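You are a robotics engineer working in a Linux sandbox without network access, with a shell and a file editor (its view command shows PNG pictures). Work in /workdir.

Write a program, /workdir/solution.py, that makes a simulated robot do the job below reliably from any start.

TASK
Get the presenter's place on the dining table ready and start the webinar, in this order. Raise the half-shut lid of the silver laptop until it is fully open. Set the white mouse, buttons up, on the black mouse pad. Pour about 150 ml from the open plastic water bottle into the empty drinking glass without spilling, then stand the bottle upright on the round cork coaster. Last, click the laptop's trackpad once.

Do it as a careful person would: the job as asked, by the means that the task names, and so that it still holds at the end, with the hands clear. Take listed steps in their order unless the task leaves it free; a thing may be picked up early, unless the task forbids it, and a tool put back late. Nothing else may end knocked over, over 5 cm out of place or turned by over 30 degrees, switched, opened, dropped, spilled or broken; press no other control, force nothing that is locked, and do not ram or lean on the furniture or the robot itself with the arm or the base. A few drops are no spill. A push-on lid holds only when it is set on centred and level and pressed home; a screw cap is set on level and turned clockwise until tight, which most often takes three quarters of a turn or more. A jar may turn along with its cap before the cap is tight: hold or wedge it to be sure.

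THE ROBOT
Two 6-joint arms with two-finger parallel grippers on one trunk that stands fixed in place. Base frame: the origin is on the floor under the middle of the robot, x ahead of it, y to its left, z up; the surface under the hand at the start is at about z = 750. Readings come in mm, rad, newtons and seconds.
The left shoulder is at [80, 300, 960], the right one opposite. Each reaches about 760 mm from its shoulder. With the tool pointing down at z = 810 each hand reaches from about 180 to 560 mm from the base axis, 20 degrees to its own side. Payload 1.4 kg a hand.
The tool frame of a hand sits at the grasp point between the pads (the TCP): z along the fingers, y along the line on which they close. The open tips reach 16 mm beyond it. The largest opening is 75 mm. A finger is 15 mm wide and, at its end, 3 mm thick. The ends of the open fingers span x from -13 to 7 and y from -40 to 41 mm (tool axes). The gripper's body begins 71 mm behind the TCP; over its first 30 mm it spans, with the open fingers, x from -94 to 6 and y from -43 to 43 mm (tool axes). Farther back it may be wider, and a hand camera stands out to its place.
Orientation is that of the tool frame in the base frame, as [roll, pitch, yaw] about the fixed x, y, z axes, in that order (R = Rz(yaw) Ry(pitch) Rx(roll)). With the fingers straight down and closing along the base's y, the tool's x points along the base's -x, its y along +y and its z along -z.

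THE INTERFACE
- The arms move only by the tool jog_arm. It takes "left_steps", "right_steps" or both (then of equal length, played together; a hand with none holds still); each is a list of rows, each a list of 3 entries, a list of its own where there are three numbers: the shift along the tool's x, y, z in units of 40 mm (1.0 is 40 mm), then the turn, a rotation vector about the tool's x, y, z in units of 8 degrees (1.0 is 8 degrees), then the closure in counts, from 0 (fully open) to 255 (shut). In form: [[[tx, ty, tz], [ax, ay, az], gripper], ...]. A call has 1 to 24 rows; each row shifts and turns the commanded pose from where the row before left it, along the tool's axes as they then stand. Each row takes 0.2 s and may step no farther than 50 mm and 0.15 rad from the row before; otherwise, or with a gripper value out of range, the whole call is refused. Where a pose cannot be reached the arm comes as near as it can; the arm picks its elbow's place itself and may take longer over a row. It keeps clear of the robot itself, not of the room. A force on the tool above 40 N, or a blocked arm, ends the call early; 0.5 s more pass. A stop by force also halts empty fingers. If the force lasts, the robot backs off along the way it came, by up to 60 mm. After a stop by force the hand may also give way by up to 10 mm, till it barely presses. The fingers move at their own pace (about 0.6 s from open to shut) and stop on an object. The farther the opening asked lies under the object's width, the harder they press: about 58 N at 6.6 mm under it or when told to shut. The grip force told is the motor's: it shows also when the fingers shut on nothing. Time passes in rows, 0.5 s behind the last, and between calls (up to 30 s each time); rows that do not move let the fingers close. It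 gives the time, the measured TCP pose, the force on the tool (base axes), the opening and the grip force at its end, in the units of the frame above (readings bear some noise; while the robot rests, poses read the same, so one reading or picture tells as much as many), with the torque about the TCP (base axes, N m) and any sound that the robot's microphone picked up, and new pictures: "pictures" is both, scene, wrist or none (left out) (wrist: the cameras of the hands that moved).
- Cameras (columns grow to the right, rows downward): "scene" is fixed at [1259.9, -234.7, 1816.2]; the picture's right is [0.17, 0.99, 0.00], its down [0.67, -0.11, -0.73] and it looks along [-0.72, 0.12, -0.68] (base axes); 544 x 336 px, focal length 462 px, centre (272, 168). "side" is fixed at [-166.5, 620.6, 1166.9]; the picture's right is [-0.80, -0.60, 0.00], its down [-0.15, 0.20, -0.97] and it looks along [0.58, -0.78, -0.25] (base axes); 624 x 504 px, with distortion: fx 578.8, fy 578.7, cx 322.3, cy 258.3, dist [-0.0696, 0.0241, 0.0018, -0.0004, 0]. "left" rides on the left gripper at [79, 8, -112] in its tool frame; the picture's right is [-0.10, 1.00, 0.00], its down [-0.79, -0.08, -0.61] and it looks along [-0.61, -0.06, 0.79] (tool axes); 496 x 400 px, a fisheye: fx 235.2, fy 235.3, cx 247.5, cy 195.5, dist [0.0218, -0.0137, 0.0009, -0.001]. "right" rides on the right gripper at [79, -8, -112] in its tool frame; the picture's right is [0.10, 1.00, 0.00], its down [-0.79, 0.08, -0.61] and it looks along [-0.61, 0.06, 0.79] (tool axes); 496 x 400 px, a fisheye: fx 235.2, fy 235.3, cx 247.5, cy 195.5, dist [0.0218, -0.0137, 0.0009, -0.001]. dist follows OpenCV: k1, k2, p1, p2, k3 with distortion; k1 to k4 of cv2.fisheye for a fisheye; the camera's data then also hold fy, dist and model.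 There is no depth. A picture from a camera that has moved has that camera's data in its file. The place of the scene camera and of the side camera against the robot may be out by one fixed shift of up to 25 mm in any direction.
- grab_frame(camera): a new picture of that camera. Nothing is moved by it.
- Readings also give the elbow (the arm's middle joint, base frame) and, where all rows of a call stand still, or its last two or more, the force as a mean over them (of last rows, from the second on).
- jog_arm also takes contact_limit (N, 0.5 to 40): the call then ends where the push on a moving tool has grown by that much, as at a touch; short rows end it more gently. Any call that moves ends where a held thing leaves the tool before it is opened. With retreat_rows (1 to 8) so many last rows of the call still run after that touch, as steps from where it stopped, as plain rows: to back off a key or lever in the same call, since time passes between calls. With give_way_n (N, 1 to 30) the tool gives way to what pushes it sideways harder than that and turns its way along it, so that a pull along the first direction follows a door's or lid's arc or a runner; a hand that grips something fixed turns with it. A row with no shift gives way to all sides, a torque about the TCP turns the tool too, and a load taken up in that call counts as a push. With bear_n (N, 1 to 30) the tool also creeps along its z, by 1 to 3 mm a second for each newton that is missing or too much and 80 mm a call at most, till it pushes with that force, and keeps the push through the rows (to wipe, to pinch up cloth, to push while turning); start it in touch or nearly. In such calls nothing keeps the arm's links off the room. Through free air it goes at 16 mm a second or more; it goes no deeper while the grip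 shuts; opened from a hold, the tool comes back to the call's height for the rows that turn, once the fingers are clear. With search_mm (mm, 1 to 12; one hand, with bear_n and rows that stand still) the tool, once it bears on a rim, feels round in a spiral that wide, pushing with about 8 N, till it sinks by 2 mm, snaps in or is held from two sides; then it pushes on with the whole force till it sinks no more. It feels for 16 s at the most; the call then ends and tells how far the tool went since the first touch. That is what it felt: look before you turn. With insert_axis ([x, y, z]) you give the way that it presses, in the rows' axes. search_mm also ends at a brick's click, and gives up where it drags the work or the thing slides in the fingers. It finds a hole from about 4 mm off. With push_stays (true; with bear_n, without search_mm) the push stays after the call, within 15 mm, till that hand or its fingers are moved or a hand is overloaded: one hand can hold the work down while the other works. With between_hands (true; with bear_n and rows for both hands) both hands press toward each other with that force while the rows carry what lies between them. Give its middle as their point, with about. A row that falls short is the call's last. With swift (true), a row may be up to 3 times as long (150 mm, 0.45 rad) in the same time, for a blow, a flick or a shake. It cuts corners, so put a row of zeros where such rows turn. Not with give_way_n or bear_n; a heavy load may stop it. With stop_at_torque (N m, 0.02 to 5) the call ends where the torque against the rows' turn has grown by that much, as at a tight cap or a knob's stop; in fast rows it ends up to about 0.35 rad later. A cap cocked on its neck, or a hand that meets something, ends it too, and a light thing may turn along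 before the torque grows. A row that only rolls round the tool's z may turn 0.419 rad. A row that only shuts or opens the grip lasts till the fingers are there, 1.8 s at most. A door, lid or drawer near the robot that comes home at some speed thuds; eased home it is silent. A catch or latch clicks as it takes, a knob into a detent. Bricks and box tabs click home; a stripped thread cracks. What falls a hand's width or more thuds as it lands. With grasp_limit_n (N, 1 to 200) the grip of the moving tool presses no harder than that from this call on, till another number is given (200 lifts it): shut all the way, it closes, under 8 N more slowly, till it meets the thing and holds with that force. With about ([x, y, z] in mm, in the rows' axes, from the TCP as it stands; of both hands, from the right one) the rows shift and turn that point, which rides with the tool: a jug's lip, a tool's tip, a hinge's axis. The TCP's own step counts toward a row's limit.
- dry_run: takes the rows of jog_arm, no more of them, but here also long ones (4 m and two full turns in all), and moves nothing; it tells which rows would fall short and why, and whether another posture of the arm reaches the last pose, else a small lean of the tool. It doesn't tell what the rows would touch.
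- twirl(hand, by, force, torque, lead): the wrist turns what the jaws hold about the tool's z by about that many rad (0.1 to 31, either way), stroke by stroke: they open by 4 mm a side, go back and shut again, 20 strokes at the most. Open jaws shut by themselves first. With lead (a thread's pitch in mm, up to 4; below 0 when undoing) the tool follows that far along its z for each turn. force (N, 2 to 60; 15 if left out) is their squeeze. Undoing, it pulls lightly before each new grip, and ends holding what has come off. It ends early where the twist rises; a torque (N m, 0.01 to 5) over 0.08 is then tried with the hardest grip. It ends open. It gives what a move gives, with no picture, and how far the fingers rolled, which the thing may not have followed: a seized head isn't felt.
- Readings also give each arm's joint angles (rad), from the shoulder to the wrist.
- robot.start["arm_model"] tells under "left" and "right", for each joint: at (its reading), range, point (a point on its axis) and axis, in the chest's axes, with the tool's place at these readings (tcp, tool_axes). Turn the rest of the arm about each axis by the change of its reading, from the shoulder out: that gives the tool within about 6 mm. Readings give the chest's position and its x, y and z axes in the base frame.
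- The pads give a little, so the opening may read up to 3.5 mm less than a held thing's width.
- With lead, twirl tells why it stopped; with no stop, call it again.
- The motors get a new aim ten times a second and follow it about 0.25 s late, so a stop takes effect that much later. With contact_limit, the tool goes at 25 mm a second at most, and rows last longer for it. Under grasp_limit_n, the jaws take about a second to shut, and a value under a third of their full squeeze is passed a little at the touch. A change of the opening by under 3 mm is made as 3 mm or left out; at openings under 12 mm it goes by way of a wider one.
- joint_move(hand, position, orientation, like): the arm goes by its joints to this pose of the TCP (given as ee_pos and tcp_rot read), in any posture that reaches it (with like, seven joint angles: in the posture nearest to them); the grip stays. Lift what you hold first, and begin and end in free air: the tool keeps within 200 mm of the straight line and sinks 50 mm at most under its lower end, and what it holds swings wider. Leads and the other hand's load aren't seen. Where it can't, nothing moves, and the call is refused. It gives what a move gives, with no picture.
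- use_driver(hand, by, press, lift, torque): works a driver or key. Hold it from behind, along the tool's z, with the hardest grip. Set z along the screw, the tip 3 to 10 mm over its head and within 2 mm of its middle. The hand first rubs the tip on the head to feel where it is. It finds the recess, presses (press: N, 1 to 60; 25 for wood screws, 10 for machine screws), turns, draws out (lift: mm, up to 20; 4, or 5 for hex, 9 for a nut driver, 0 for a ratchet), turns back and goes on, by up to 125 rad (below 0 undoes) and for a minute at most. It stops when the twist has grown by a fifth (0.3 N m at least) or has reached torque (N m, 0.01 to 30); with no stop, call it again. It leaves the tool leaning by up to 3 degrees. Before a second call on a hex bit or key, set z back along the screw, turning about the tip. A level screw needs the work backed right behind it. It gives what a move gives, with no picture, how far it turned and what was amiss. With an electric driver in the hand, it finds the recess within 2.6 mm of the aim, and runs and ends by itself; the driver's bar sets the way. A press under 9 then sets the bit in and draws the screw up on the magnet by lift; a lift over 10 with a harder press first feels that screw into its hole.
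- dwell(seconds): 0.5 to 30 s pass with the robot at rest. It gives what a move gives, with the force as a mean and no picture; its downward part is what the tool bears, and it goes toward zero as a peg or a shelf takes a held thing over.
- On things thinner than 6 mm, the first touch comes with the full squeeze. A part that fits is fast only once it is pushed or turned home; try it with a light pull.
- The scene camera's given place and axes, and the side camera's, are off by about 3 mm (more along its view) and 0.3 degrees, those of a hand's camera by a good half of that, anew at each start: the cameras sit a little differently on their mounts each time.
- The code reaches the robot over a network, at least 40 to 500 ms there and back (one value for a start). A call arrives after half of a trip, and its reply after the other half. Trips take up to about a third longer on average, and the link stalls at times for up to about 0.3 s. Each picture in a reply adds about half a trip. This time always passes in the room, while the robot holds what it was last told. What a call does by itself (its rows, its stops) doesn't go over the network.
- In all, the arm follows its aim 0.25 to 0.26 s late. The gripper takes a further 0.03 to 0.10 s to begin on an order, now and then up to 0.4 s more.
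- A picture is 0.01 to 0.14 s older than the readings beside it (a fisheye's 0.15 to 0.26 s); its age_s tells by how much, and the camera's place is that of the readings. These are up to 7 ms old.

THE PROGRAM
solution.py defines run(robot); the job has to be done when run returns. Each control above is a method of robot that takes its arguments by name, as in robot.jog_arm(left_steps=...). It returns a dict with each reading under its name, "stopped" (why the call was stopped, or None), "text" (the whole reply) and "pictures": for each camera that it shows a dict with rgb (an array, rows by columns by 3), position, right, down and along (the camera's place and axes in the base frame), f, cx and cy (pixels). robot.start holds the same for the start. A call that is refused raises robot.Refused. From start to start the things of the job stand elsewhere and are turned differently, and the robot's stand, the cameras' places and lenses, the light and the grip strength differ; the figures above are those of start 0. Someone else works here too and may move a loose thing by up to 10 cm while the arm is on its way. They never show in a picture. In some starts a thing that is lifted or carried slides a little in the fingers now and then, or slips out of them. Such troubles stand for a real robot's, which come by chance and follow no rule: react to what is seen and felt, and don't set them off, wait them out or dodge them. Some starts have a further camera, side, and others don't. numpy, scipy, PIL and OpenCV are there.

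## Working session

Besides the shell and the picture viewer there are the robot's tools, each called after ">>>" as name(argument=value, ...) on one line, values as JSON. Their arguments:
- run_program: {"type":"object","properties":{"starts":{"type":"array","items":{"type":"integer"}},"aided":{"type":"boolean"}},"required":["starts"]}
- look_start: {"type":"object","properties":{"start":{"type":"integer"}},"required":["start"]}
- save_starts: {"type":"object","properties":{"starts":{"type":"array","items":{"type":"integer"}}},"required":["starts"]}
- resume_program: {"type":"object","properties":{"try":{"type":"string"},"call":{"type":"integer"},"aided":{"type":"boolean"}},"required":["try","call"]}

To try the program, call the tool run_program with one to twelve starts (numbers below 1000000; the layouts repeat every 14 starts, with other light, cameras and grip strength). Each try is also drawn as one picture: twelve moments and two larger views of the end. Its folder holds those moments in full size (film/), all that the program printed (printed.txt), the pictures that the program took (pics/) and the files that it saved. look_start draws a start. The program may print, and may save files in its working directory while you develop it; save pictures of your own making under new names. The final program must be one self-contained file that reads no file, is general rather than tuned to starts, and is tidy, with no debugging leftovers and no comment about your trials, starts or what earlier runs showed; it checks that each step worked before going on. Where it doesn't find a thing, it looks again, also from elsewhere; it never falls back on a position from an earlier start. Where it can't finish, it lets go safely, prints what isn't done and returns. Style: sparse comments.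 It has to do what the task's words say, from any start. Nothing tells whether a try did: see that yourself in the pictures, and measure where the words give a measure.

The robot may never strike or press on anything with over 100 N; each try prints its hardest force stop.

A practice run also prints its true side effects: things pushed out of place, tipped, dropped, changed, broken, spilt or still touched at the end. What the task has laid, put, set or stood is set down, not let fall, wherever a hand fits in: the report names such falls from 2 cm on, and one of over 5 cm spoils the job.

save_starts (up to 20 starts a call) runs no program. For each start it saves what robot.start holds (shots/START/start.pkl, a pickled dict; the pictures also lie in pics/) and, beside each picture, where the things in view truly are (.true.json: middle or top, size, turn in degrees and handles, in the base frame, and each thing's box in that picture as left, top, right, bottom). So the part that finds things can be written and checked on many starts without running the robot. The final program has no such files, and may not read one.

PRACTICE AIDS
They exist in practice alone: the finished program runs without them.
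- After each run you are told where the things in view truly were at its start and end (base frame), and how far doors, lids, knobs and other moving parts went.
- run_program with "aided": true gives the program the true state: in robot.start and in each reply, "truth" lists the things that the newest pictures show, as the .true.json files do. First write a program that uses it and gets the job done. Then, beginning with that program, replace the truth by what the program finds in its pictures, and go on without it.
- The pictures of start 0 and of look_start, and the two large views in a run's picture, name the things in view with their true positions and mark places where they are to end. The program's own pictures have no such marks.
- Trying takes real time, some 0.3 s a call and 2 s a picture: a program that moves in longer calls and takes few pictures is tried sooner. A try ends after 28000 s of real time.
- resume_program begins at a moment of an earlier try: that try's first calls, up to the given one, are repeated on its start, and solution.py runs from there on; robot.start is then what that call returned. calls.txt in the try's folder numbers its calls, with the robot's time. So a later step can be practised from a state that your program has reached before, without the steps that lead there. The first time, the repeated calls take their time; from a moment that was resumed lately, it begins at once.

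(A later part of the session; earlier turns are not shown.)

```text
truly, at the start (base frame, mm): laptop lid middle [596.0, 111.0, 847.0], turned to 44.8 degrees (shut 0.0, open 105.0); computer mouse middle [268.0, 0.0, 764.0], turned 167.0 degrees; mouse pad middle [324.0, 202.0, 762.0], turned 0.0 degrees; water bottle middle [574.0, -183.0, 856.0], turned -166.0 degrees; drinking glass middle [406.0, -123.0, 805.0], turned 131.0 degrees; cork coaster middle [384.0, -264.0, 753.0], turned 116.0 degrees; trackpad middle [651.0, 209.0, 765.0], slid to -0.0 (shut 0.0, open 1.0); right arrow key middle [506.0, 215.0, 764.0], slid to -0.0 (shut 0.0, open 2.0); enter key middle [493.0, 178.0, 764.0], slid to -0.0 (shut 0.0, open 2.0); backslash key middle [478.0, 165.0, 764.0], slid to -0.0 (shut 0.0, open 2.0); delete key middle [473.0, 145.0, 764.0], slid to -0.0 (shut 0.0, open 2.0); right bracket key middle [495.0, 155.0, 764.0], slid to -0.0 (shut 0.0, open 2.0); lid middle [550.0, -400.0, 756.0], turned 0.0 degrees; left bracket key middle [511.0, 146.0, 764.0], slid to -0.0 (shut 0.0, open 2.0); left arrow key middle [556.0, 187.0, 764.0], slid to -0.0 (shut 0.0, open 2.0); menu key middle [573.0, 177.0, 764.0], slid to -0.0 (shut 0.0, open 2.0)
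truly, at the end (base frame, mm): laptop lid middle [540.0, 12.0, 869.0], turned to 106.6 degrees (shut 0.0, open 105.0); computer mouse middle [323.0, 184.0, 768.0], turned -75.0 degrees; mouse pad middle [324.0, 202.0, 762.0], turned 0.0 degrees; water bottle middle [399.0, -269.0, 787.0], turned -62.0 degrees; drinking glass middle [406.0, -123.0, 805.0], turned 131.0 degrees; cork coaster middle [385.0, -263.0, 753.0], turned 116.0 degrees; trackpad middle [652.0, 208.0, 766.0], slid to -0.0 (shut 0.0, open 1.0); left mouse button middle [344.0, 206.0, 771.0], slid to -0.0 (shut 0.0, open 1.0); mouse wheel middle [348.0, 191.0, 772.0], turned to 0.0 degrees (shut 0.0, open 360.0); right mouse button middle [352.0, 176.0, 771.0], slid to -0.0 (shut 0.0, open 1.0); right arrow key middle [506.0, 214.0, 765.0], slid to -0.0 (shut 0.0, open 2.0); backslash key middle [478.0, 164.0, 765.0], slid to -0.0 (shut 0.0, open 2.0); enter key middle [494.0, 177.0, 765.0], slid to -0.0 (shut 0.0, open 2.0); power key middle [460.0, 132.0, 765.0], slid to -0.0 (shut 0.0, open 2.0); delete key middle [473.0, 145.0, 765.0], slid to -0.0 (shut 0.0, open 2.0); right shift key middle [507.0, 191.0, 765.0], slid to -0.0 (shut 0.0, open 2.0)
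truly, parts that move: laptop lid turns from 0 (shut) to 105 (open) degrees: 44.8 at the start, 44.8 to 107.1 on the way, 106.6 at the end; trackpad slides from 0 (shut) to 1 (open) mm: -0 at the start, -0 to -0 on the way, -0 at the end; right arrow key slides from 0 (shut) to 2 (open) mm: -0 at the start, -0 to -0 on the way, -0 at the end; enter key slides from 0 (shut) to 2 (open) mm: -0 at the start, -0 to -0 on the way, -0 at the end; backslash key slides from 0 (shut) to 2 (open) mm: -0 at the start, -0 to -0 on the way, -0 at the end; delete key slides from 0 (shut) to 2 (open) mm: -0 at the start, -0 to -0 on the way, -0 at the end; right bracket key slides from 0 (shut) to 2 (open) mm: -0 at the start, -0 to -0 on the way, -0 at the end; left bracket key slides from 0 (shut) to 2 (open) mm: -0 at the start, -0 to -0 on the way, -0 at the end
Trying anew to set the mouse on its pad: stopped in row 9 (left hand): the held thing left the tool; the commanded pose is now the measured one
Trying anew to pour the water: the bottle has slid in the fingers
Trying anew to pour the water: the bottle has slipped
Stopped: the bottle was not found
Not done: pour the water; stand the bottle on the coaster; click the trackpad

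start 135: the program ran to its end; ended at 435 s after 344 calls; force stops 0; side effects: none; picture: runs/039_start135/film.png
truly, at the start (base frame, mm): laptop lid middle [696.0, 111.0, 847.0], turned to 44.8 degrees (shut 0.0, open 105.0); computer mouse middle [427.0, -6.0, 764.0], turned -104.0 degrees; mouse pad middle [424.0, 202.0, 762.0], turned 0.0 degrees; water bottle middle [599.0, -141.0, 856.0], turned -99.0 degrees; drinking glass middle [402.0, -96.0, 805.0], turned 88.0 degrees; cork coaster middle [550.0, -287.0, 753.0], turned 76.0 degrees; trackpad middle [751.0, 209.0, 765.0], slid to -0.0 (shut 0.0, open 1.0); right arrow key middle [606.0, 215.0, 764.0], slid to -0.0 (shut 0.0, open 2.0); down arrow key middle [623.0, 205.0, 764.0], slid to -0.0 (shut 0.0, open 2.0); up arrow key middle [639.0, 196.0, 764.0], slid to -0.0 (shut 0.0, open 2.0); lid middle [650.0, -400.0, 756.0], turned 0.0 degrees; right mouse button middle [448.0, -27.0, 767.0], slid to -0.0 (shut 0.0, open 1.0); left arrow key middle [656.0, 187.0, 764.0], slid to -0.0 (shut 0.0, open 2.0); menu key middle [673.0, 177.0, 764.0], slid to -0.0 (shut 0.0, open 2.0); left mouse button middle [456.0, 3.0, 767.0], slid to -0.0 (shut 0.0, open 1.0); laptop middle [717.0, 149.0, 758.0], turned 151.0 degrees
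truly, at the end (base frame, mm): laptop lid middle [639.0, 10.0, 869.0], turned to 107.4 degrees (shut 0.0, open 105.0); computer mouse middle [416.0, 182.0, 768.0], turned -89.0 degrees; mouse pad middle [424.0, 202.0, 762.0], turned 0.0 degrees; water bottle middle [554.0, -289.0, 862.0], turned -110.0 degrees; drinking glass middle [402.0, -96.0, 805.0], turned 88.0 degrees; cork coaster middle [550.0, -287.0, 753.0], turned 76.0 degrees; trackpad middle [751.0, 207.0, 766.0], slid to -0.0 (shut 0.0, open 1.0); left mouse button middle [441.0, 198.0, 771.0], slid to -0.0 (shut 0.0, open 1.0); right mouse button middle [441.0, 167.0, 771.0], slid to -0.0 (shut 0.0, open 1.0)
truly, parts that move: laptop lid turns from 0 (shut) to 105 (open) degrees: 44.8 at the start, 44.8 to 107.4 on the way, 107.4 at the end; trackpad slides from 0 (shut) to 1 (open) mm: -0 at the start, -0 to 1 on the way, -0 at the end; right arrow key slides from 0 (shut) to 2 (open) mm: -0 at the start, -0 to -0 on the way, -0 at the end; down arrow key slides from 0 (shut) to 2 (open) mm: -0 at the start, -0 to -0 on the way, -0 at the end; up arrow key slides from 0 (shut) to 2 (open) mm: -0 at the start, -0 to -0 on the way, -0 at the end; right mouse button slides from 0 (shut) to 1 (open) mm: -0 at the start, -0 to -0 on the way, -0 at the end; left arrow key slides from 0 (shut) to 2 (open) mm: -0 at the start, -0 to -0 on the way, -0 at the end; menu key slides from 0 (shut) to 2 (open) mm: -0 at the start, -0 to -0 on the way, -0 at the end
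Trying anew to pour the water: the bottle has slipped
All done, with about 150 ml in the glass.

start 136: the program ran to its end; ended at 467 s after 377 calls; force stops 0; side effects: none; picture: runs/039_start136/film.png
truly, at the start (base frame, mm): laptop lid middle [596.0, 161.0, 847.0], turned to 44.8 degrees (shut 0.0, open 105.0); computer mouse middle [303.0, 6.0, 764.0], turned 23.0 degrees; mouse pad middle [324.0, 252.0, 762.0], turned 0.0 degrees; water bottle middle [543.0, -84.0, 856.0], turned -47.0 degrees; drinking glass middle [306.0, -156.0, 805.0], turned -18.0 degrees; cork coaster middle [447.0, -231.0, 753.0], turned 160.0 degrees; trackpad middle [651.0, 259.0, 765.0], slid to -0.0 (shut 0.0, open 1.0); right arrow key middle [506.0, 265.0, 764.0], slid to -0.0 (shut 0.0, open 2.0); enter key middle [493.0, 228.0, 764.0], slid to -0.0 (shut 0.0, open 2.0); right shift key middle [507.0, 242.0, 764.0], slid to -0.0 (shut 0.0, open 2.0); delete key middle [473.0, 195.0, 764.0], slid to -0.0 (shut 0.0, open 2.0); down arrow key middle [523.0, 255.0, 764.0], slid to -0.0 (shut 0.0, open 2.0); up arrow key middle [539.0, 246.0, 764.0], slid to -0.0 (shut 0.0, open 2.0); slash key middle [534.0, 227.0, 764.0], slid to -0.0 (shut 0.0, open 2.0); lid middle [550.0, -350.0, 756.0], turned 0.0 degrees; left arrow key middle [556.0, 237.0, 764.0], slid to -0.0 (shut 0.0, open 2.0)
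truly, at the end (base frame, mm): laptop lid middle [538.0, 59.0, 869.0], turned to 108.0 degrees (shut 0.0, open 105.0); computer mouse middle [319.0, 234.0, 768.0], turned 106.0 degrees; mouse pad middle [324.0, 252.0, 762.0], turned 0.0 degrees; water bottle middle [447.0, -229.0, 862.0], turned -108.0 degrees; drinking glass middle [306.0, -156.0, 805.0], turned -18.0 degrees; cork coaster middle [447.0, -231.0, 753.0], turned 160.0 degrees; trackpad middle [651.0, 257.0, 766.0], slid to -0.0 (shut 0.0, open 1.0); right mouse button middle [290.0, 242.0, 771.0], slid to -0.0 (shut 0.0, open 1.0); mouse wheel middle [294.0, 227.0, 772.0], turned to 0.0 degrees (shut 0.0, open 360.0); left mouse button middle [299.0, 212.0, 771.0], slid to -0.0 (shut 0.0, open 1.0); backslash key middle [477.0, 213.0, 765.0], slid to -0.0 (shut 0.0, open 2.0); power key middle [460.0, 182.0, 765.0], slid to -0.0 (shut 0.0, open 2.0); delete key middle [472.0, 194.0, 765.0], slid to -0.0 (shut 0.0, open 2.0); enter key middle [493.0, 227.0, 765.0], slid to -0.0 (shut 0.0, open 2.0); right arrow key middle [506.0, 264.0, 765.0], slid to -0.0 (shut 0.0, open 2.0); right shift key middle [507.0, 241.0, 765.0], slid to -0.0 (shut 0.0, open 2.0)
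truly, parts that move: laptop lid turns from 0 (shut) to 105 (open) degrees: 44.8 at the start, 44.8 to 108 on the way, 108 at the end; trackpad slides from 0 (shut) to 1 (open) mm: -0 at the start, -0 to 1 on the way, -0 at the end; right arrow key slides from 0 (shut) to 2 (open) mm: -0 at the start, -0 to -0 on the way, -0 at the end; enter key slides from 0 (shut) to 2 (open) mm: -0 at the start, -0 to -0 on the way, -0 at the end; right shift key slides from 0 (shut) to 2 (open) mm: -0 at the start, -0 to -0 on the way, -0 at the end; delete key slides from 0 (shut) to 2 (open) mm: -0 at the start, -0 to -0 on the way, -0 at the end; down arrow key slides from 0 (shut) to 2 (open) mm: -0 at the start, -0 to -0 on the way, -0 at the end; up arrow key slides from 0 (shut) to 2 (open) mm: -0 at the start, -0 to -0 on the way, -0 at the end
Trying anew to set the mouse on its pad: stopped in row 8 (left hand): the held thing left the tool; the commanded pose is now the measured one
Trying anew to pour the water: the bottle has slipped
All done, with about 145 ml in the glass.

start 137: the program ran to its end; ended at 440 s after 324 calls; force stops 0; side effects: none; picture: runs/039_start137/film.png
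truly, at the start (base frame, mm): laptop lid middle [596.0, 61.0, 847.0], turned to 44.8 degrees (shut 0.0, open 105.0); computer mouse middle [288.0, -90.0, 764.0], turned -53.0 degrees; mouse pad middle [324.0, 152.0, 762.0], turned 0.0 degrees; water bottle middle [569.0, -214.0, 856.0], turned 32.0 degrees; drinking glass middle [399.0, -211.0, 805.0], turned 32.0 degrees; cork coaster middle [418.0, -393.0, 753.0], turned 151.0 degrees; trackpad middle [651.0, 159.0, 765.0], slid to -0.0 (shut 0.0, open 1.0); right arrow key middle [506.0, 165.0, 764.0], slid to -0.0 (shut 0.0, open 2.0); down arrow key middle [523.0, 155.0, 764.0], slid to -0.0 (shut 0.0, open 2.0); right shift key middle [507.0, 142.0, 764.0], slid to -0.0 (shut 0.0, open 2.0); enter key middle [493.0, 128.0, 764.0], slid to -0.0 (shut 0.0, open 2.0); backslash key middle [478.0, 115.0, 764.0], slid to -0.0 (shut 0.0, open 2.0); up arrow key middle [539.0, 146.0, 764.0], slid to -0.0 (shut 0.0, open 2.0); lid middle [550.0, -450.0, 756.0], turned 0.0 degrees; right bracket key middle [495.0, 105.0, 764.0], slid to -0.0 (shut 0.0, open 2.0); delete key middle [473.0, 95.0, 764.0], slid to -0.0 (shut 0.0, open 2.0)
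truly, at the end (base frame, mm): laptop lid middle [539.0, -39.0, 869.0], turned to 107.0 degrees (shut 0.0, open 105.0); computer mouse middle [316.0, 135.0, 768.0], turned -75.0 degrees; mouse pad middle [324.0, 152.0, 762.0], turned 0.0 degrees; water bottle middle [417.0, -395.0, 862.0], turned 17.0 degrees; drinking glass middle [461.0, -251.0, 805.0], turned 31.0 degrees; cork coaster middle [418.0, -393.0, 753.0], turned 151.0 degrees; trackpad middle [651.0, 157.0, 766.0], slid to -0.0 (shut 0.0, open 1.0); left mouse button middle [336.0, 157.0, 771.0], slid to -0.0 (shut 0.0, open 1.0); right mouse button middle [344.0, 127.0, 771.0], slid to -0.0 (shut 0.0, open 1.0); right arrow key middle [506.0, 164.0, 765.0], slid to -0.0 (shut 0.0, open 2.0); backslash key middle [477.0, 114.0, 765.0], slid to -0.0 (shut 0.0, open 2.0); enter key middle [493.0, 127.0, 765.0], slid to -0.0 (shut 0.0, open 2.0); right shift key middle [507.0, 141.0, 765.0], slid to -0.0 (shut 0.0, open 2.0); power key middle [460.0, 82.0, 765.0], slid to -0.0 (shut 0.0, open 2.0); right bracket key middle [494.0, 104.0, 765.0], slid to -0.0 (shut 0.0, open 2.0); lid middle [550.0, -450.0, 756.0], turned 0.0 degrees
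truly, parts that move: laptop lid turns from 0 (shut) to 105 (open) degrees: 44.8 at the start, 44.8 to 107 on the way, 107 at the end; trackpad slides from 0 (shut) to 1 (open) mm: -0 at the start, -0 to 1 on the way, -0 at the end; right arrow key slides from 0 (shut) to 2 (open) mm: -0 at the start, -0 to -0 on the way, -0 at the end; down arrow key slides from 0 (shut) to 2 (open) mm: -0 at the start, -0 to -0 on the way, -0 at the end; right shift key slides from 0 (shut) to 2 (open) mm: -0 at the start, -0 to -0 on the way, -0 at the end; enter key slides from 0 (shut) to 2 (open) mm: -0 at the start, -0 to -0 on the way, -0 at the end; backslash key slides from 0 (shut) to 2 (open) mm: -0 at the start, -0 to -0 on the way, -0 at the end; up arrow key slides from 0 (shut) to 2 (open) mm: -0 at the start, -0 to -0 on the way, -0 at the end
Trying anew to pour the water: the glass has moved
All done, with about 151 ml in the glass.

start 138: the program ran to its end; ended at 375 s after 303 calls; force stops 0; side effects: none; picture: runs/039_start138/film.png
truly, at the start (base frame, mm): laptop lid middle [646.0, 111.0, 847.0], turned to 44.8 degrees (shut 0.0, open 105.0); computer mouse middle [351.0, -46.0, 764.0], turned -114.0 degrees; mouse pad middle [374.0, 202.0, 762.0], turned 0.0 degrees; water bottle middle [543.0, -122.0, 856.0], turned 72.0 degrees; drinking glass middle [319.0, -156.0, 805.0], turned -31.0 degrees; cork coaster middle [561.0, -316.0, 753.0], turned 85.0 degrees; trackpad middle [701.0, 209.0, 765.0], slid to -0.0 (shut 0.0, open 1.0); right arrow key middle [556.0, 215.0, 764.0], slid to -0.0 (shut 0.0, open 2.0); right shift key middle [557.0, 192.0, 764.0], slid to -0.0 (shut 0.0, open 2.0); down arrow key middle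 [573.0, 205.0, 764.0], slid to -0.0 (shut 0.0, open 2.0); power key middle [510.0, 133.0, 764.0], slid to -0.0 (shut 0.0, open 2.0); up arrow key middle [589.0, 196.0, 764.0], slid to -0.0 (shut 0.0, open 2.0); lid middle [600.0, -400.0, 756.0], turned 0.0 degrees; right mouse button middle [368.0, -71.0, 767.0], slid to -0.0 (shut 0.0, open 1.0); left arrow key middle [606.0, 187.0, 764.0], slid to -0.0 (shut 0.0, open 2.0); left mouse button middle [381.0, -42.0, 767.0], slid to -0.0 (shut 0.0, open 1.0)
truly, at the end (base frame, mm): laptop lid middle [589.0, 10.0, 869.0], turned to 107.2 degrees (shut 0.0, open 105.0); computer mouse middle [370.0, 183.0, 768.0], turned -89.0 degrees; mouse pad middle [374.0, 202.0, 762.0], turned 0.0 degrees; water bottle middle [560.0, -318.0, 862.0], turned 39.0 degrees; drinking glass middle [319.0, -156.0, 805.0], turned -31.0 degrees; cork coaster middle [561.0, -316.0, 753.0], turned 85.0 degrees; trackpad middle [701.0, 207.0, 766.0], slid to -0.0 (shut 0.0, open 1.0); left mouse button middle [395.0, 199.0, 771.0], slid to -0.0 (shut 0.0, open 1.0); right mouse button middle [396.0, 168.0, 771.0], slid to -0.0 (shut 0.0, open 1.0); power key middle [510.0, 132.0, 765.0], slid to -0.0 (shut 0.0, open 2.0); right arrow key middle [556.0, 214.0, 765.0], slid to -0.0 (shut 0.0, open 2.0); delete key middle [522.0, 144.0, 765.0], slid to -0.0 (shut 0.0, open 2.0); enter key middle [543.0, 177.0, 765.0], slid to -0.0 (shut 0.0, open 2.0); right shift key middle [557.0, 191.0, 765.0], slid to -0.0 (shut 0.0, open 2.0); right bracket key middle [544.0, 154.0, 765.0], slid to -0.0 (shut 0.0, open 2.0); louder key middle [527.0, 122.0, 765.0], slid to -0.0 (shut 0.0, open 2.0)
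truly, parts that move: laptop lid turns from 0 (shut) to 105 (open) degrees: 44.8 at the start, 44.8 to 107.2 on the way, 107.2 at the end; trackpad slides from 0 (shut) to 1 (open) mm: -0 at the start, -0 to 1 on the way, -0 at the end; right arrow key slides from 0 (shut) to 2 (open) mm: -0 at the start, -0 to -0 on the way, -0 at the end; right shift key slides from 0 (shut) to 2 (open) mm: -0 at the start, -0 to -0 on the way, -0 at the end; down arrow key slides from 0 (shut) to 2 (open) mm: -0 at the start, -0 to -0 on the way, -0 at the end; power key slides from 0 (shut) to 2 (open) mm: -0 at the start, -0 to -0 on the way, -0 at the end; up arrow key slides from 0 (shut) to 2 (open) mm: -0 at the start, -0 to -0 on the way, -0 at the end; right mouse button slides from 0 (shut) to 1 (open) mm: -0 at the start, -0 to -0 on the way, -0 at the end
All done, with about 147 ml in the glass.

start 139: the program ran to its end; ended at 456 s after 348 calls; force stops 0; side effects: none; picture: runs/039_start139/film.png
truly, at the start (base frame, mm): laptop lid middle [646.0, 161.0, 847.0], turned to 44.8 degrees (shut 0.0, open 105.0); computer mouse middle [347.0, 22.0, 764.0], turned -86.0 degrees; mouse pad middle [374.0, 252.0, 762.0], turned 0.0 degrees; water bottle middle [556.0, -56.0, 856.0], turned -10.0 degrees; drinking glass middle [355.0, -73.0, 805.0], turned 137.0 degrees; cork coaster middle [334.0, -254.0, 753.0], turned -7.0 degrees; trackpad middle [701.0, 259.0, 765.0], slid to -0.0 (shut 0.0, open 1.0); backslash key middle [528.0, 215.0, 764.0], slid to -0.0 (shut 0.0, open 2.0); right arrow key middle [556.0, 265.0, 764.0], slid to -0.0 (shut 0.0, open 2.0); enter key middle [543.0, 228.0, 764.0], slid to -0.0 (shut 0.0, open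 2.0); right shift key middle [557.0, 242.0, 764.0], slid to -0.0 (shut 0.0, open 2.0); right bracket key middle [545.0, 205.0, 764.0], slid to -0.0 (shut 0.0, open 2.0); down arrow key middle [573.0, 255.0, 764.0], slid to -0.0 (shut 0.0, open 2.0); quote key middle [566.0, 215.0, 764.0], slid to -0.0 (shut 0.0, open 2.0); up arrow key middle [589.0, 246.0, 764.0], slid to -0.0 (shut 0.0, open 2.0); slash key middle [584.0, 227.0, 764.0], slid to -0.0 (shut 0.0, open 2.0)
truly, at the end (base frame, mm): laptop lid middle [588.0, 59.0, 869.0], turned to 107.9 degrees (shut 0.0, open 105.0); computer mouse middle [371.0, 232.0, 768.0], turned -89.0 degrees; mouse pad middle [374.0, 252.0, 762.0], turned 0.0 degrees; water bottle middle [337.0, -256.0, 862.0], turned 12.0 degrees; drinking glass middle [355.0, -73.0, 805.0], turned 137.0 degrees; cork coaster middle [334.0, -254.0, 753.0], turned -7.0 degrees; trackpad middle [701.0, 257.0, 766.0], slid to -0.0 (shut 0.0, open 1.0); left mouse button middle [396.0, 248.0, 771.0], slid to -0.0 (shut 0.0, open 1.0); right mouse button middle [396.0, 216.0, 771.0], slid to -0.0 (shut 0.0, open 1.0); power key middle [510.0, 182.0, 765.0], slid to -0.0 (shut 0.0, open 2.0); backslash key middle [527.0, 213.0, 765.0], slid to -0.0 (shut 0.0, open 2.0); delete key middle [522.0, 194.0, 765.0], slid to -0.0 (shut 0.0, open 2.0); enter key middle [543.0, 226.0, 765.0], slid to -0.0 (shut 0.0, open 2.0); right arrow key middle [556.0, 263.0, 765.0], slid to -0.0 (shut 0.0, open 2.0); louder key middle [527.0, 172.0, 765.0], slid to -0.0 (shut 0.0, open 2.0); right bracket key middle [544.0, 204.0, 765.0], slid to -0.0 (shut 0.0, open 2.0)
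truly, parts that move: laptop lid turns from 0 (shut) to 105 (open) degrees: 44.8 at the start, 44.8 to 107.9 on the way, 107.9 at the end; trackpad slides from 0 (shut) to 1 (open) mm: -0 at the start, -0 to 1 on the way, -0 at the end; backslash key slides from 0 (shut) to 2 (open) mm: -0 at the start, -0 to -0 on the way, -0 at the end; right arrow key slides from 0 (shut) to 2 (open) mm: -0 at the start, -0 to -0 on the way, -0 at the end; enter key slides from 0 (shut) to 2 (open) mm: -0 at the start, -0 to -0 on the way, -0 at the end; right shift key slides from 0 (shut) to 2 (open) mm: -0 at the start, -0 to -0 on the way, -0 at the end; right bracket key slides from 0 (shut) to 2 (open) mm: -0 at the start, -0 to -0 on the way, -0 at the end; down arrow key slides from 0 (shut) to 2 (open) mm: -0 at the start, -0 to -0 on the way, -0 at the end
Trying anew to set the mouse on its pad: the mouse has slipped
All done, with about 148 ml in the glass.

start 140: the program ran to its end; ended at 514 s after 409 calls; force stops 0; side effects: none; picture: runs/039_start140/film.png
truly, at the start (base frame, mm): laptop lid middle [596.0, 61.0, 847.0], turned to 44.8 degrees (shut 0.0, open 105.0); computer mouse middle [275.0, -55.0, 764.0], turned -47.0 degrees; mouse pad middle [324.0, 152.0, 762.0], turned 0.0 degrees; water bottle middle [566.0, -298.0, 856.0], turned -83.0 degrees; drinking glass middle [282.0, -175.0, 805.0], turned 102.0 degrees; cork coaster middle [371.0, -409.0, 753.0], turned -109.0 degrees; trackpad middle [651.0, 159.0, 765.0], slid to -0.0 (shut 0.0, open 1.0); right shift key middle [507.0, 142.0, 764.0], slid to -0.0 (shut 0.0, open 2.0); enter key middle [493.0, 128.0, 764.0], slid to -0.0 (shut 0.0, open 2.0); backslash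 key middle [478.0, 115.0, 764.0], slid to -0.0 (shut 0.0, open 2.0); lid middle [550.0, -450.0, 756.0], turned 0.0 degrees; right bracket key middle [495.0, 105.0, 764.0], slid to -0.0 (shut 0.0, open 2.0); delete key middle [473.0, 95.0, 764.0], slid to -0.0 (shut 0.0, open 2.0); quote key middle [516.0, 115.0, 764.0], slid to -0.0 (shut 0.0, open 2.0); power key middle [460.0, 83.0, 764.0], slid to -0.0 (shut 0.0, open 2.0); left bracket key middle [511.0, 96.0, 764.0], slid to -0.0 (shut 0.0, open 2.0)
truly, at the end (base frame, mm): laptop lid middle [537.0, -43.0, 868.0], turned to 109.3 degrees (shut 0.0, open 105.0); computer mouse middle [315.0, 132.0, 768.0], turned -76.0 degrees; mouse pad middle [324.0, 152.0, 762.0], turned 0.0 degrees; water bottle middle [375.0, -409.0, 862.0], turned -78.0 degrees; drinking glass middle [282.0, -175.0, 805.0], turned 102.0 degrees; cork coaster middle [371.0, -409.0, 753.0], turned -109.0 degrees; trackpad middle [651.0, 157.0, 766.0], slid to -0.0 (shut 0.0, open 1.0); left mouse button middle [336.0, 154.0, 771.0], slid to -0.0 (shut 0.0, open 1.0); right mouse button middle [344.0, 123.0, 771.0], slid to -0.0 (shut 0.0, open 1.0); enter key middle [493.0, 126.0, 765.0], slid to -0.0 (shut 0.0, open 2.0); right shift key middle [507.0, 141.0, 765.0], slid to -0.0 (shut 0.0, open 2.0); lid middle [550.0, -450.0, 756.0], turned 0.0 degrees; left arrow key middle [556.0, 135.0, 765.0], slid to -0.0 (shut 0.0, open 2.0)
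truly, parts that move: laptop lid turns from 0 (shut) to 105 (open) degrees: 44.8 at the start, 44.8 to 109.3 on the way, 109.3 at the end; trackpad slides from 0 (shut) to 1 (open) mm: -0 at the start, -0 to 1 on the way, -0 at the end; right shift key slides from 0 (shut) to 2 (open) mm: -0 at the start, -0 to -0 on the way, -0 at the end; enter key slides from 0 (shut) to 2 (open) mm: -0 at the start, -0 to -0 on the way, -0 at the end; backslash key slides from 0 (shut) to 2 (open) mm: -0 at the start, -0 to -0 on the way, -0 at the end; right bracket key slides from 0 (shut) to 2 (open) mm: -0 at the start, -0 to -0 on the way, -0 at the end; delete key slides from 0 (shut) to 2 (open) mm: -0 at the start, -0 to -0 on the way, -0 at the end; quote key slides from 0 (shut) to 2 (open) mm: -0 at the start, -0 to -0 on the way, -0 at the end
Trying anew to pour the water: the bottle has slipped
Trying anew to pour the water: the bottle has slid in the fingers
All done, with about 150 ml in the glass.

start 141: the program ran to its end; ended at 387 s after 314 calls; force stops 0; side effects: none; picture: runs/039_start141/film.png
truly, at the start (base frame, mm): laptop lid middle [626.0, 288.0, 847.0], turned to 44.8 degrees (shut 0.0, open 105.0); computer mouse middle [474.0, -14.0, 764.0], turned 156.0 degrees; mouse pad middle [370.0, 160.0, 762.0], turned 45.0 degrees; water bottle middle [735.0, 30.0, 856.0], turned 84.0 degrees; drinking glass middle [614.0, -158.0, 805.0], turned 171.0 degrees; cork coaster middle [758.0, -232.0, 753.0], turned 105.0 degrees; trackpad middle [596.0, 396.0, 765.0], slid to -0.0 (shut 0.0, open 1.0); right arrow key middle [489.0, 298.0, 764.0], slid to -0.0 (shut 0.0, open 2.0); right shift key middle [505.0, 282.0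, 764.0], slid to -0.0 (shut 0.0, open 2.0); down arrow key middle [507.0, 303.0, 764.0], slid to -0.0 (shut 0.0, open 2.0); enter key middle [506.0, 262.0, 764.0], slid to -0.0 (shut 0.0, open 2.0); backslash key middle [504.0, 242.0, 764.0], slid to -0.0 (shut 0.0, open 2.0); up arrow key middle [526.0, 308.0, 764.0], slid to -0.0 (shut 0.0, open 2.0); delete key middle [514.0, 225.0, 764.0], slid to -0.0 (shut 0.0, open 2.0); right bracket key middle [523.0, 247.0, 764.0], slid to -0.0 (shut 0.0, open 2.0); quote key middle [531.0, 270.0, 764.0], slid to -0.0 (shut 0.0, open 2.0)
truly, at the end (base frame, mm): laptop lid middle [657.0, 176.0, 869.0], turned to 107.0 degrees (shut 0.0, open 105.0); computer mouse middle [376.0, 148.0, 768.0], turned 135.0 degrees; mouse pad middle [370.0, 160.0, 762.0], turned 45.0 degrees; water bottle middle [752.0, -233.0, 862.0], turned 73.0 degrees; drinking glass middle [614.0, -158.0, 805.0], turned 171.0 degrees; cork coaster middle [758.0, -232.0, 753.0], turned 105.0 degrees; trackpad middle [597.0, 395.0, 766.0], slid to -0.0 (shut 0.0, open 1.0); right mouse button middle [347.0, 141.0, 771.0], slid to -0.0 (shut 0.0, open 1.0); left mouse button middle [369.0, 119.0, 771.0], slid to -0.0 (shut 0.0, open 1.0); right arrow key middle [490.0, 296.0, 765.0], slid to -0.0 (shut 0.0, open 2.0); down arrow key middle [508.0, 301.0, 765.0], slid to -0.0 (shut 0.0, open 2.0); right shift key middle [506.0, 281.0, 765.0], slid to -0.0 (shut 0.0, open 2.0); enter key middle [507.0, 261.0, 765.0], slid to -0.0 (shut 0.0, open 2.0); backslash key middle [505.0, 241.0, 765.0], slid to -0.0 (shut 0.0, open 2.0); up arrow key middle [527.0, 307.0, 765.0], slid to -0.0 (shut 0.0, open 2.0); delete key middle [515.0, 224.0, 765.0], slid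 to -0.0 (shut 0.0, open 2.0)
truly, parts that move: laptop lid turns from 0 (shut) to 105 (open) degrees: 44.8 at the start, 44.8 to 107 on the way, 107 at the end; trackpad slides from 0 (shut) to 1 (open) mm: -0 at the start, -0 to 1 on the way, -0 at the end; right arrow key slides from 0 (shut) to 2 (open) mm: -0 at the start, -0 to -0 on the way, -0 at the end; right shift key slides from 0 (shut) to 2 (open) mm: -0 at the start, -0 to -0 on the way, -0 at the end; down arrow key slides from 0 (shut) to 2 (open) mm: -0 at the start, -0 to -0 on the way, -0 at the end; enter key slides from 0 (shut) to 2 (open) mm: -0 at the start, -0 to -0 on the way, -0 at the end; backslash key slides from 0 (shut) to 2 (open) mm: -0 at the start, -0 to -0 on the way, -0 at the end; up arrow key slides from 0 (shut) to 2 (open) mm: -0 at the start, -0 to -0 on the way, -0 at the end
All done, with about 147 ml in the glass.

start 142: the program ran to its end; ended at 442 s after 299 calls; force stops 0; side effects: none; picture: runs/039_start142/film.png
truly, at the start (base frame, mm): laptop lid middle [546.0, 161.0, 847.0], turned to 44.8 degrees (shut 0.0, open 105.0); computer mouse middle [240.0, 8.0, 764.0], turned 126.0 degrees; mouse pad middle [274.0, 252.0, 762.0], turned 0.0 degrees; water bottle middle [451.0, -99.0, 856.0], turned 70.0 degrees; drinking glass middle [242.0, -152.0, 805.0], turned -115.0 degrees; cork coaster middle [348.0, -339.0, 753.0], turned 43.0 degrees; trackpad middle [601.0, 259.0, 765.0], slid to -0.0 (shut 0.0, open 1.0); lid middle [500.0, -350.0, 756.0], turned 0.0 degrees; backslash key middle [428.0, 215.0, 764.0], slid to -0.0 (shut 0.0, open 2.0); right arrow key middle [456.0, 265.0, 764.0], slid to -0.0 (shut 0.0, open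 2.0); enter key middle [443.0, 228.0, 764.0], slid to -0.0 (shut 0.0, open 2.0); right shift key middle [457.0, 242.0, 764.0], slid to -0.0 (shut 0.0, open 2.0); down arrow key middle [473.0, 255.0, 764.0], slid to -0.0 (shut 0.0, open 2.0); quote key middle [466.0, 215.0, 764.0], slid to -0.0 (shut 0.0, open 2.0); up arrow key middle [489.0, 246.0, 764.0], slid to -0.0 (shut 0.0, open 2.0); slash key middle [484.0, 227.0, 764.0], slid to -0.0 (shut 0.0, open 2.0)
truly, at the end (base frame, mm): laptop lid middle [489.0, 60.0, 869.0], turned to 107.3 degrees (shut 0.0, open 105.0); computer mouse middle [273.0, 236.0, 768.0], turned 105.0 degrees; mouse pad middle [274.0, 252.0, 762.0], turned 0.0 degrees; water bottle middle [347.0, -336.0, 862.0], turned 24.0 degrees; drinking glass middle [242.0, -152.0, 805.0], turned -115.0 degrees; cork coaster middle [348.0, -339.0, 753.0], turned 43.0 degrees; trackpad middle [601.0, 257.0, 766.0], slid to -0.0 (shut 0.0, open 1.0); right mouse button middle [245.0, 245.0, 771.0], slid to -0.0 (shut 0.0, open 1.0); left mouse button middle [253.0, 214.0, 771.0], slid to -0.0 (shut 0.0, open 1.0); backslash key middle [427.0, 214.0, 765.0], slid to -0.0 (shut 0.0, open 2.0); right arrow key middle [456.0, 264.0, 765.0], slid to -0.0 (shut 0.0, open 2.0); delete key middle [422.0, 195.0, 765.0], slid to -0.0 (shut 0.0, open 2.0); enter key middle [443.0, 227.0, 765.0], slid to -0.0 (shut 0.0, open 2.0); right shift key middle [457.0, 241.0, 765.0], slid to -0.0 (shut 0.0, open 2.0); right bracket key middle [444.0, 204.0, 765.0], slid to -0.0 (shut 0.0, open 2.0); down arrow key middle [473.0, 254.0, 765.0], slid to -0.0 (shut 0.0, open 2.0)
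truly, parts that move: laptop lid turns from 0 (shut) to 105 (open) degrees: 44.8 at the start, 44.8 to 107.3 on the way, 107.3 at the end; trackpad slides from 0 (shut) to 1 (open) mm: -0 at the start, -0 to 1 on the way, -0 at the end; backslash key slides from 0 (shut) to 2 (open) mm: -0 at the start, -0 to -0 on the way, -0 at the end; right arrow key slides from 0 (shut) to 2 (open) mm: -0 at the start, -0 to -0 on the way, -0 at the end; enter key slides from 0 (shut) to 2 (open) mm: -0 at the start, -0 to -0 on the way, -0 at the end; right shift key slides from 0 (shut) to 2 (open) mm: -0 at the start, -0 to -0 on the way, -0 at the end; down arrow key slides from 0 (shut) to 2 (open) mm: -0 at the start, -0 to -0 on the way, -0 at the end; quote key slides from 0 (shut) to 2 (open) mm: -0 at the start, -0 to -0 on the way, -0 at the end
All done, with about 153 ml in the glass.
```

```bash
cd /workdir && cat /tmp/stress7.txt | grep -v resisted | cut -c1-150 | awk '{print}' | grep -c "calls"; grep -v "calls" /tmp/stress7.txt | grep -v resisted | sort | uniq -c | cut -c1-200; for s in 134 135 136 140; do echo == $s; grep -v "^[0-9]* update\|^[0-9]* check [(]" runs/039_start$s/trace.txt | sed -n '/plan_bottle/,/stand_bottle END/p' | cut -c1-150; done
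```

```text
42
== 134
149 plan_bottle ['right', [0.31, 105.0, 14.0], 0.22, 0] [2s]
179 reach ('right', 'bottle') err [ 0.7  0.  -0.6] [5s]
181 take ('right', 'bottle') gap 61.6 weigh 0.18 z 877 None [0s]
185 sight_grip 16.7 [135.7  28.9] tilt 0.4 load 0.18 [3s]
189 sight_grip 16.6 [135.6  28.8] tilt 0.5 load 0.18 [3s]
192 STOP stopped in row 7 (right hand): the held thing left the tool; the commanded pose is now the measured 
192 carry !! Again the bottle has slipped 
196 sight_grip 9.2 [114.9  37.6] tilt 9.8 load 0.35 [3s]
198 carry !! Again the bottle has slipped 
202 sight_grip 16.2 [110.3  43.6] tilt 15.0 load 0.35 [3s]
203 carry !! Again the bottle has slipped 
207 sight_grip 16.7 [118.8  31.1] tilt 5.4 load 0.35 [3s]
209 carry !! Again the bottle has slipped 
213 sight_grip -0.1 [112.7  53.7] tilt 8.5 load 0.35 [3s]
214 carry !! Again the bottle has slipped 
218 sight_grip 5.6 [128.   58.3] tilt 12.7 load 0.35 [3s]
219 carry !! Again the bottle has slipped 
223 sight_grip 8.4 [132.6  57.4] tilt 13.3 load 0.35 [3s]
224 carry !! Again the bottle has slipped 
228 sight_grip 14.4 [142.7  58.6] tilt 9.5 load 0.35 [3s]
229 carry !! Again the bottle has slipped 
229 put_aside END t=318.6 [25s]
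229 pour !! Again the bottle has slid in the fingers 
244 seek ('bottle',) lap [556.  43.]; gla [ 405. -122.]; coa [ 383. -264.]; pad [327. 200.]; mou [322. 182.]; bot [ 562. -226.] [2s]
248 plan_bottle ['right', [0.31, 105.0, 14.0], 0.15, 0] [2s]
268 reach ('right', 'bottle') err [ 0.3 -0.   0.7] [4s]
271 take ('right', 'bottle') gap 60.8 weigh 0.34 z 866 None [0s]
275 sight_grip 18.5 [103.7  13.8] tilt 2.1 load 0.34 [3s]
275 plan_pour [ 90. -30.] cost 3.4 eye [-89.6 204.9 156.7] [1s]
281 carry !! Again the bottle has slipped 
281 pour !! Again the bottle has slipped 
328 seek !! Trouble the bottle was not found 
== 135
120 plan_bottle ['right', [0.31, 105.0, 14.0], 0.29, 0] [1s]
143 reach ('right', 'bottle') err [ 0.4  0.3 -1. ] [4s]
145 STOP stopped in row 10 (right hand): the held thing left the tool; the commanded pose is now the measured
145 take !! Again the bottle has slipped 
145 pour !! Again the bottle has slipped 
159 seek ('bottle',) lap [656.  42.]; gla [400. -96.]; coa [ 548. -288.]; pad [424. 202.]; mou [412. 179.]; bot [ 587. -144.] [2s]
163 plan_bottle ['right', [0.31, 105.0, 14.0], 0.29, 0] [1s]
182 reach ('right', 'bottle') err [-0.   0.4  0.2] [4s]
185 take ('right', 'bottle') gap 61.8 weigh 0.31 z 865 None [0s]
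189 sight_grip 17.2 [104.5  13.6] tilt 4.1 load 0.31 [3s]
189 plan_pour [ 75. -30.] cost 2.9 eye [-139.9  181.3  148.8] [2s]
199 carry err [-0.3 -1.7 -4.8] [2s]
204 sight_grip 19.1 [104.2  13.5] tilt 1.1 load 0.30 [3s]
209 sight_grip 18.8 [105.3  14.4] tilt 44.6 load 0.30 [3s]
282 pour END t=352.5 [22s]
292 sight_grip 20.6 [105.1  15.4] tilt 3.1 load 0.22 [3s]
293 carry err [-0.2  2.2  3.4] [0s]
297 sight_grip 21.1 [105.   15.8] tilt 1.3 load 0.22 [3s]
305 set_down [ 548.6 -289.2  756. ] [0s]
309 stand_bottle END t=382.6 [8s]
== 136
152 plan_bottle ['left', [0.31, 105.0, 14.0], -0.33, 0] [2s]
172 reach ('left', 'bottle') err [-0.2 -0.5 -0.1] [4s]
177 STOP stopped in row 7 (left hand): the held thing left the tool; the commanded pose is now the measured o
177 take !! Again the bottle has slipped 
177 pour !! Again the bottle has slipped 
191 seek ('bottle',) lap [555.  94.]; gla [ 304. -156.]; coa [ 443. -231.]; pad [324. 251.]; mou [317. 233.]; bot [519. -73.] [2s]
195 plan_bottle ['left', [0.31, 105.0, 14.0], -0.33, 0] [2s]
221 reach ('left', 'bottle') err [ 0.6 -0.1 -0.1] [6s]
226 take ('left', 'bottle') gap 61.7 weigh 0.40 z 859 None [0s]
230 sight_grip 18.2 [108.   15.9] tilt 5.9 load 0.40 [3s]
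230 plan_pour [240.  45.] cost 3.9 eye [ -89.  -232.   132.6] [1s]
240 carry err [ 1.6 -1.  -4.2] [2s]
250 sight_grip 16.4 [108.8  15.2] tilt 1.7 load 0.44 [3s]
255 sight_grip 17.2 [109.   15.3] tilt 43.4 load 0.44 [3s]
320 pour END t=396.5 [25s]
330 sight_grip 18.1 [109.9  17.3] tilt 3.1 load 0.37 [3s]
331 carry err [ 2.6  0.3 14.1] [0s]
335 sight_grip 18.3 [110.5  18.8] tilt 2.3 load 0.37 [3s]
342 set_down [ 443.7 -231.3  756. ] [0s]
346 stand_bottle END t=422.8 [9s]
== 140
128 plan_bottle ['right', [0.31, 105.0, 14.0], -0.0, 0] [1s]
149 reach ('right', 'bottle') err [-0.  -0.4  0.6] [4s]
152 STOP stopped in row 7 (right hand): the held thing left the tool; the commanded pose is now the measured 
152 take !! Again the bottle has slipped 
152 pour !! Again the bottle has slipped 
166 seek ('bottle',) lap [553.  -9.]; gla [ 279. -177.]; coa [ 369. -411.]; pad [321. 148.]; mou [310. 128.]; bot [ 546. -299.] [2s]
170 plan_bottle ['right', [0.31, 105.0, 14.0], 0.35, 0] [1s]
191 reach ('right', 'bottle') err [ 0.8 -0.1  0.9] [4s]
193 take ('right', 'bottle') gap 60.8 weigh 0.15 z 882 None [0s]
197 sight_grip 16.6 [139.1  24.7] tilt 0.4 load 0.15 [3s]
201 sight_grip 16.6 [139.1  24.5] tilt 0.4 load 0.15 [3s]
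206 carry err [-3.9 -1.1 -3.5] [0s]
210 sight_grip 16.0 [138.7  22.5] tilt 1.6 load 0.34 [3s]
217 set_down [ 564. -292.  750.] [0s]
217 put_aside END t=295.2 [6s]
217 pour !! Again the bottle has slid in the fingers 
224 plan_bottle ['right', [0.31, 105.0, 14.0], 0.02, 0] [1s]
244 reach ('right', 'bottle') err [ 0.3  0.5 -1.1] [4s]
249 take ('right', 'bottle') gap 60.5 weigh 0.40 z 861 None [0s]
253 sight_grip 17.1 [104.4  14.4] tilt 8.3 load 0.40 [3s]
253 plan_pour [ 90. -30.] cost 4.6 eye [-56.9 261.  169. ] [1s]
268 carry err [-3.  -0.1 -4.1] [3s]
273 sight_grip 18.0 [114.8  21.5] tilt 0.4 load 0.37 [3s]
278 sight_grip 18.1 [117.   24.7] tilt 44.0 load 0.37 [3s]
347 pour END t=432.3 [21s]
357 sight_grip 17.8 [120.1  21.5] tilt 0.6 load 0.33 [2s]
358 carry err [-0.4  4.5  0.2] [2s]
362 sight_grip 17.4 [119.9  21. ] tilt 0.8 load 0.33 [3s]
372 set_down [ 368.5 -411.1  756. ] [0s]
376 stand_bottle END t=465.6 [9s]
```

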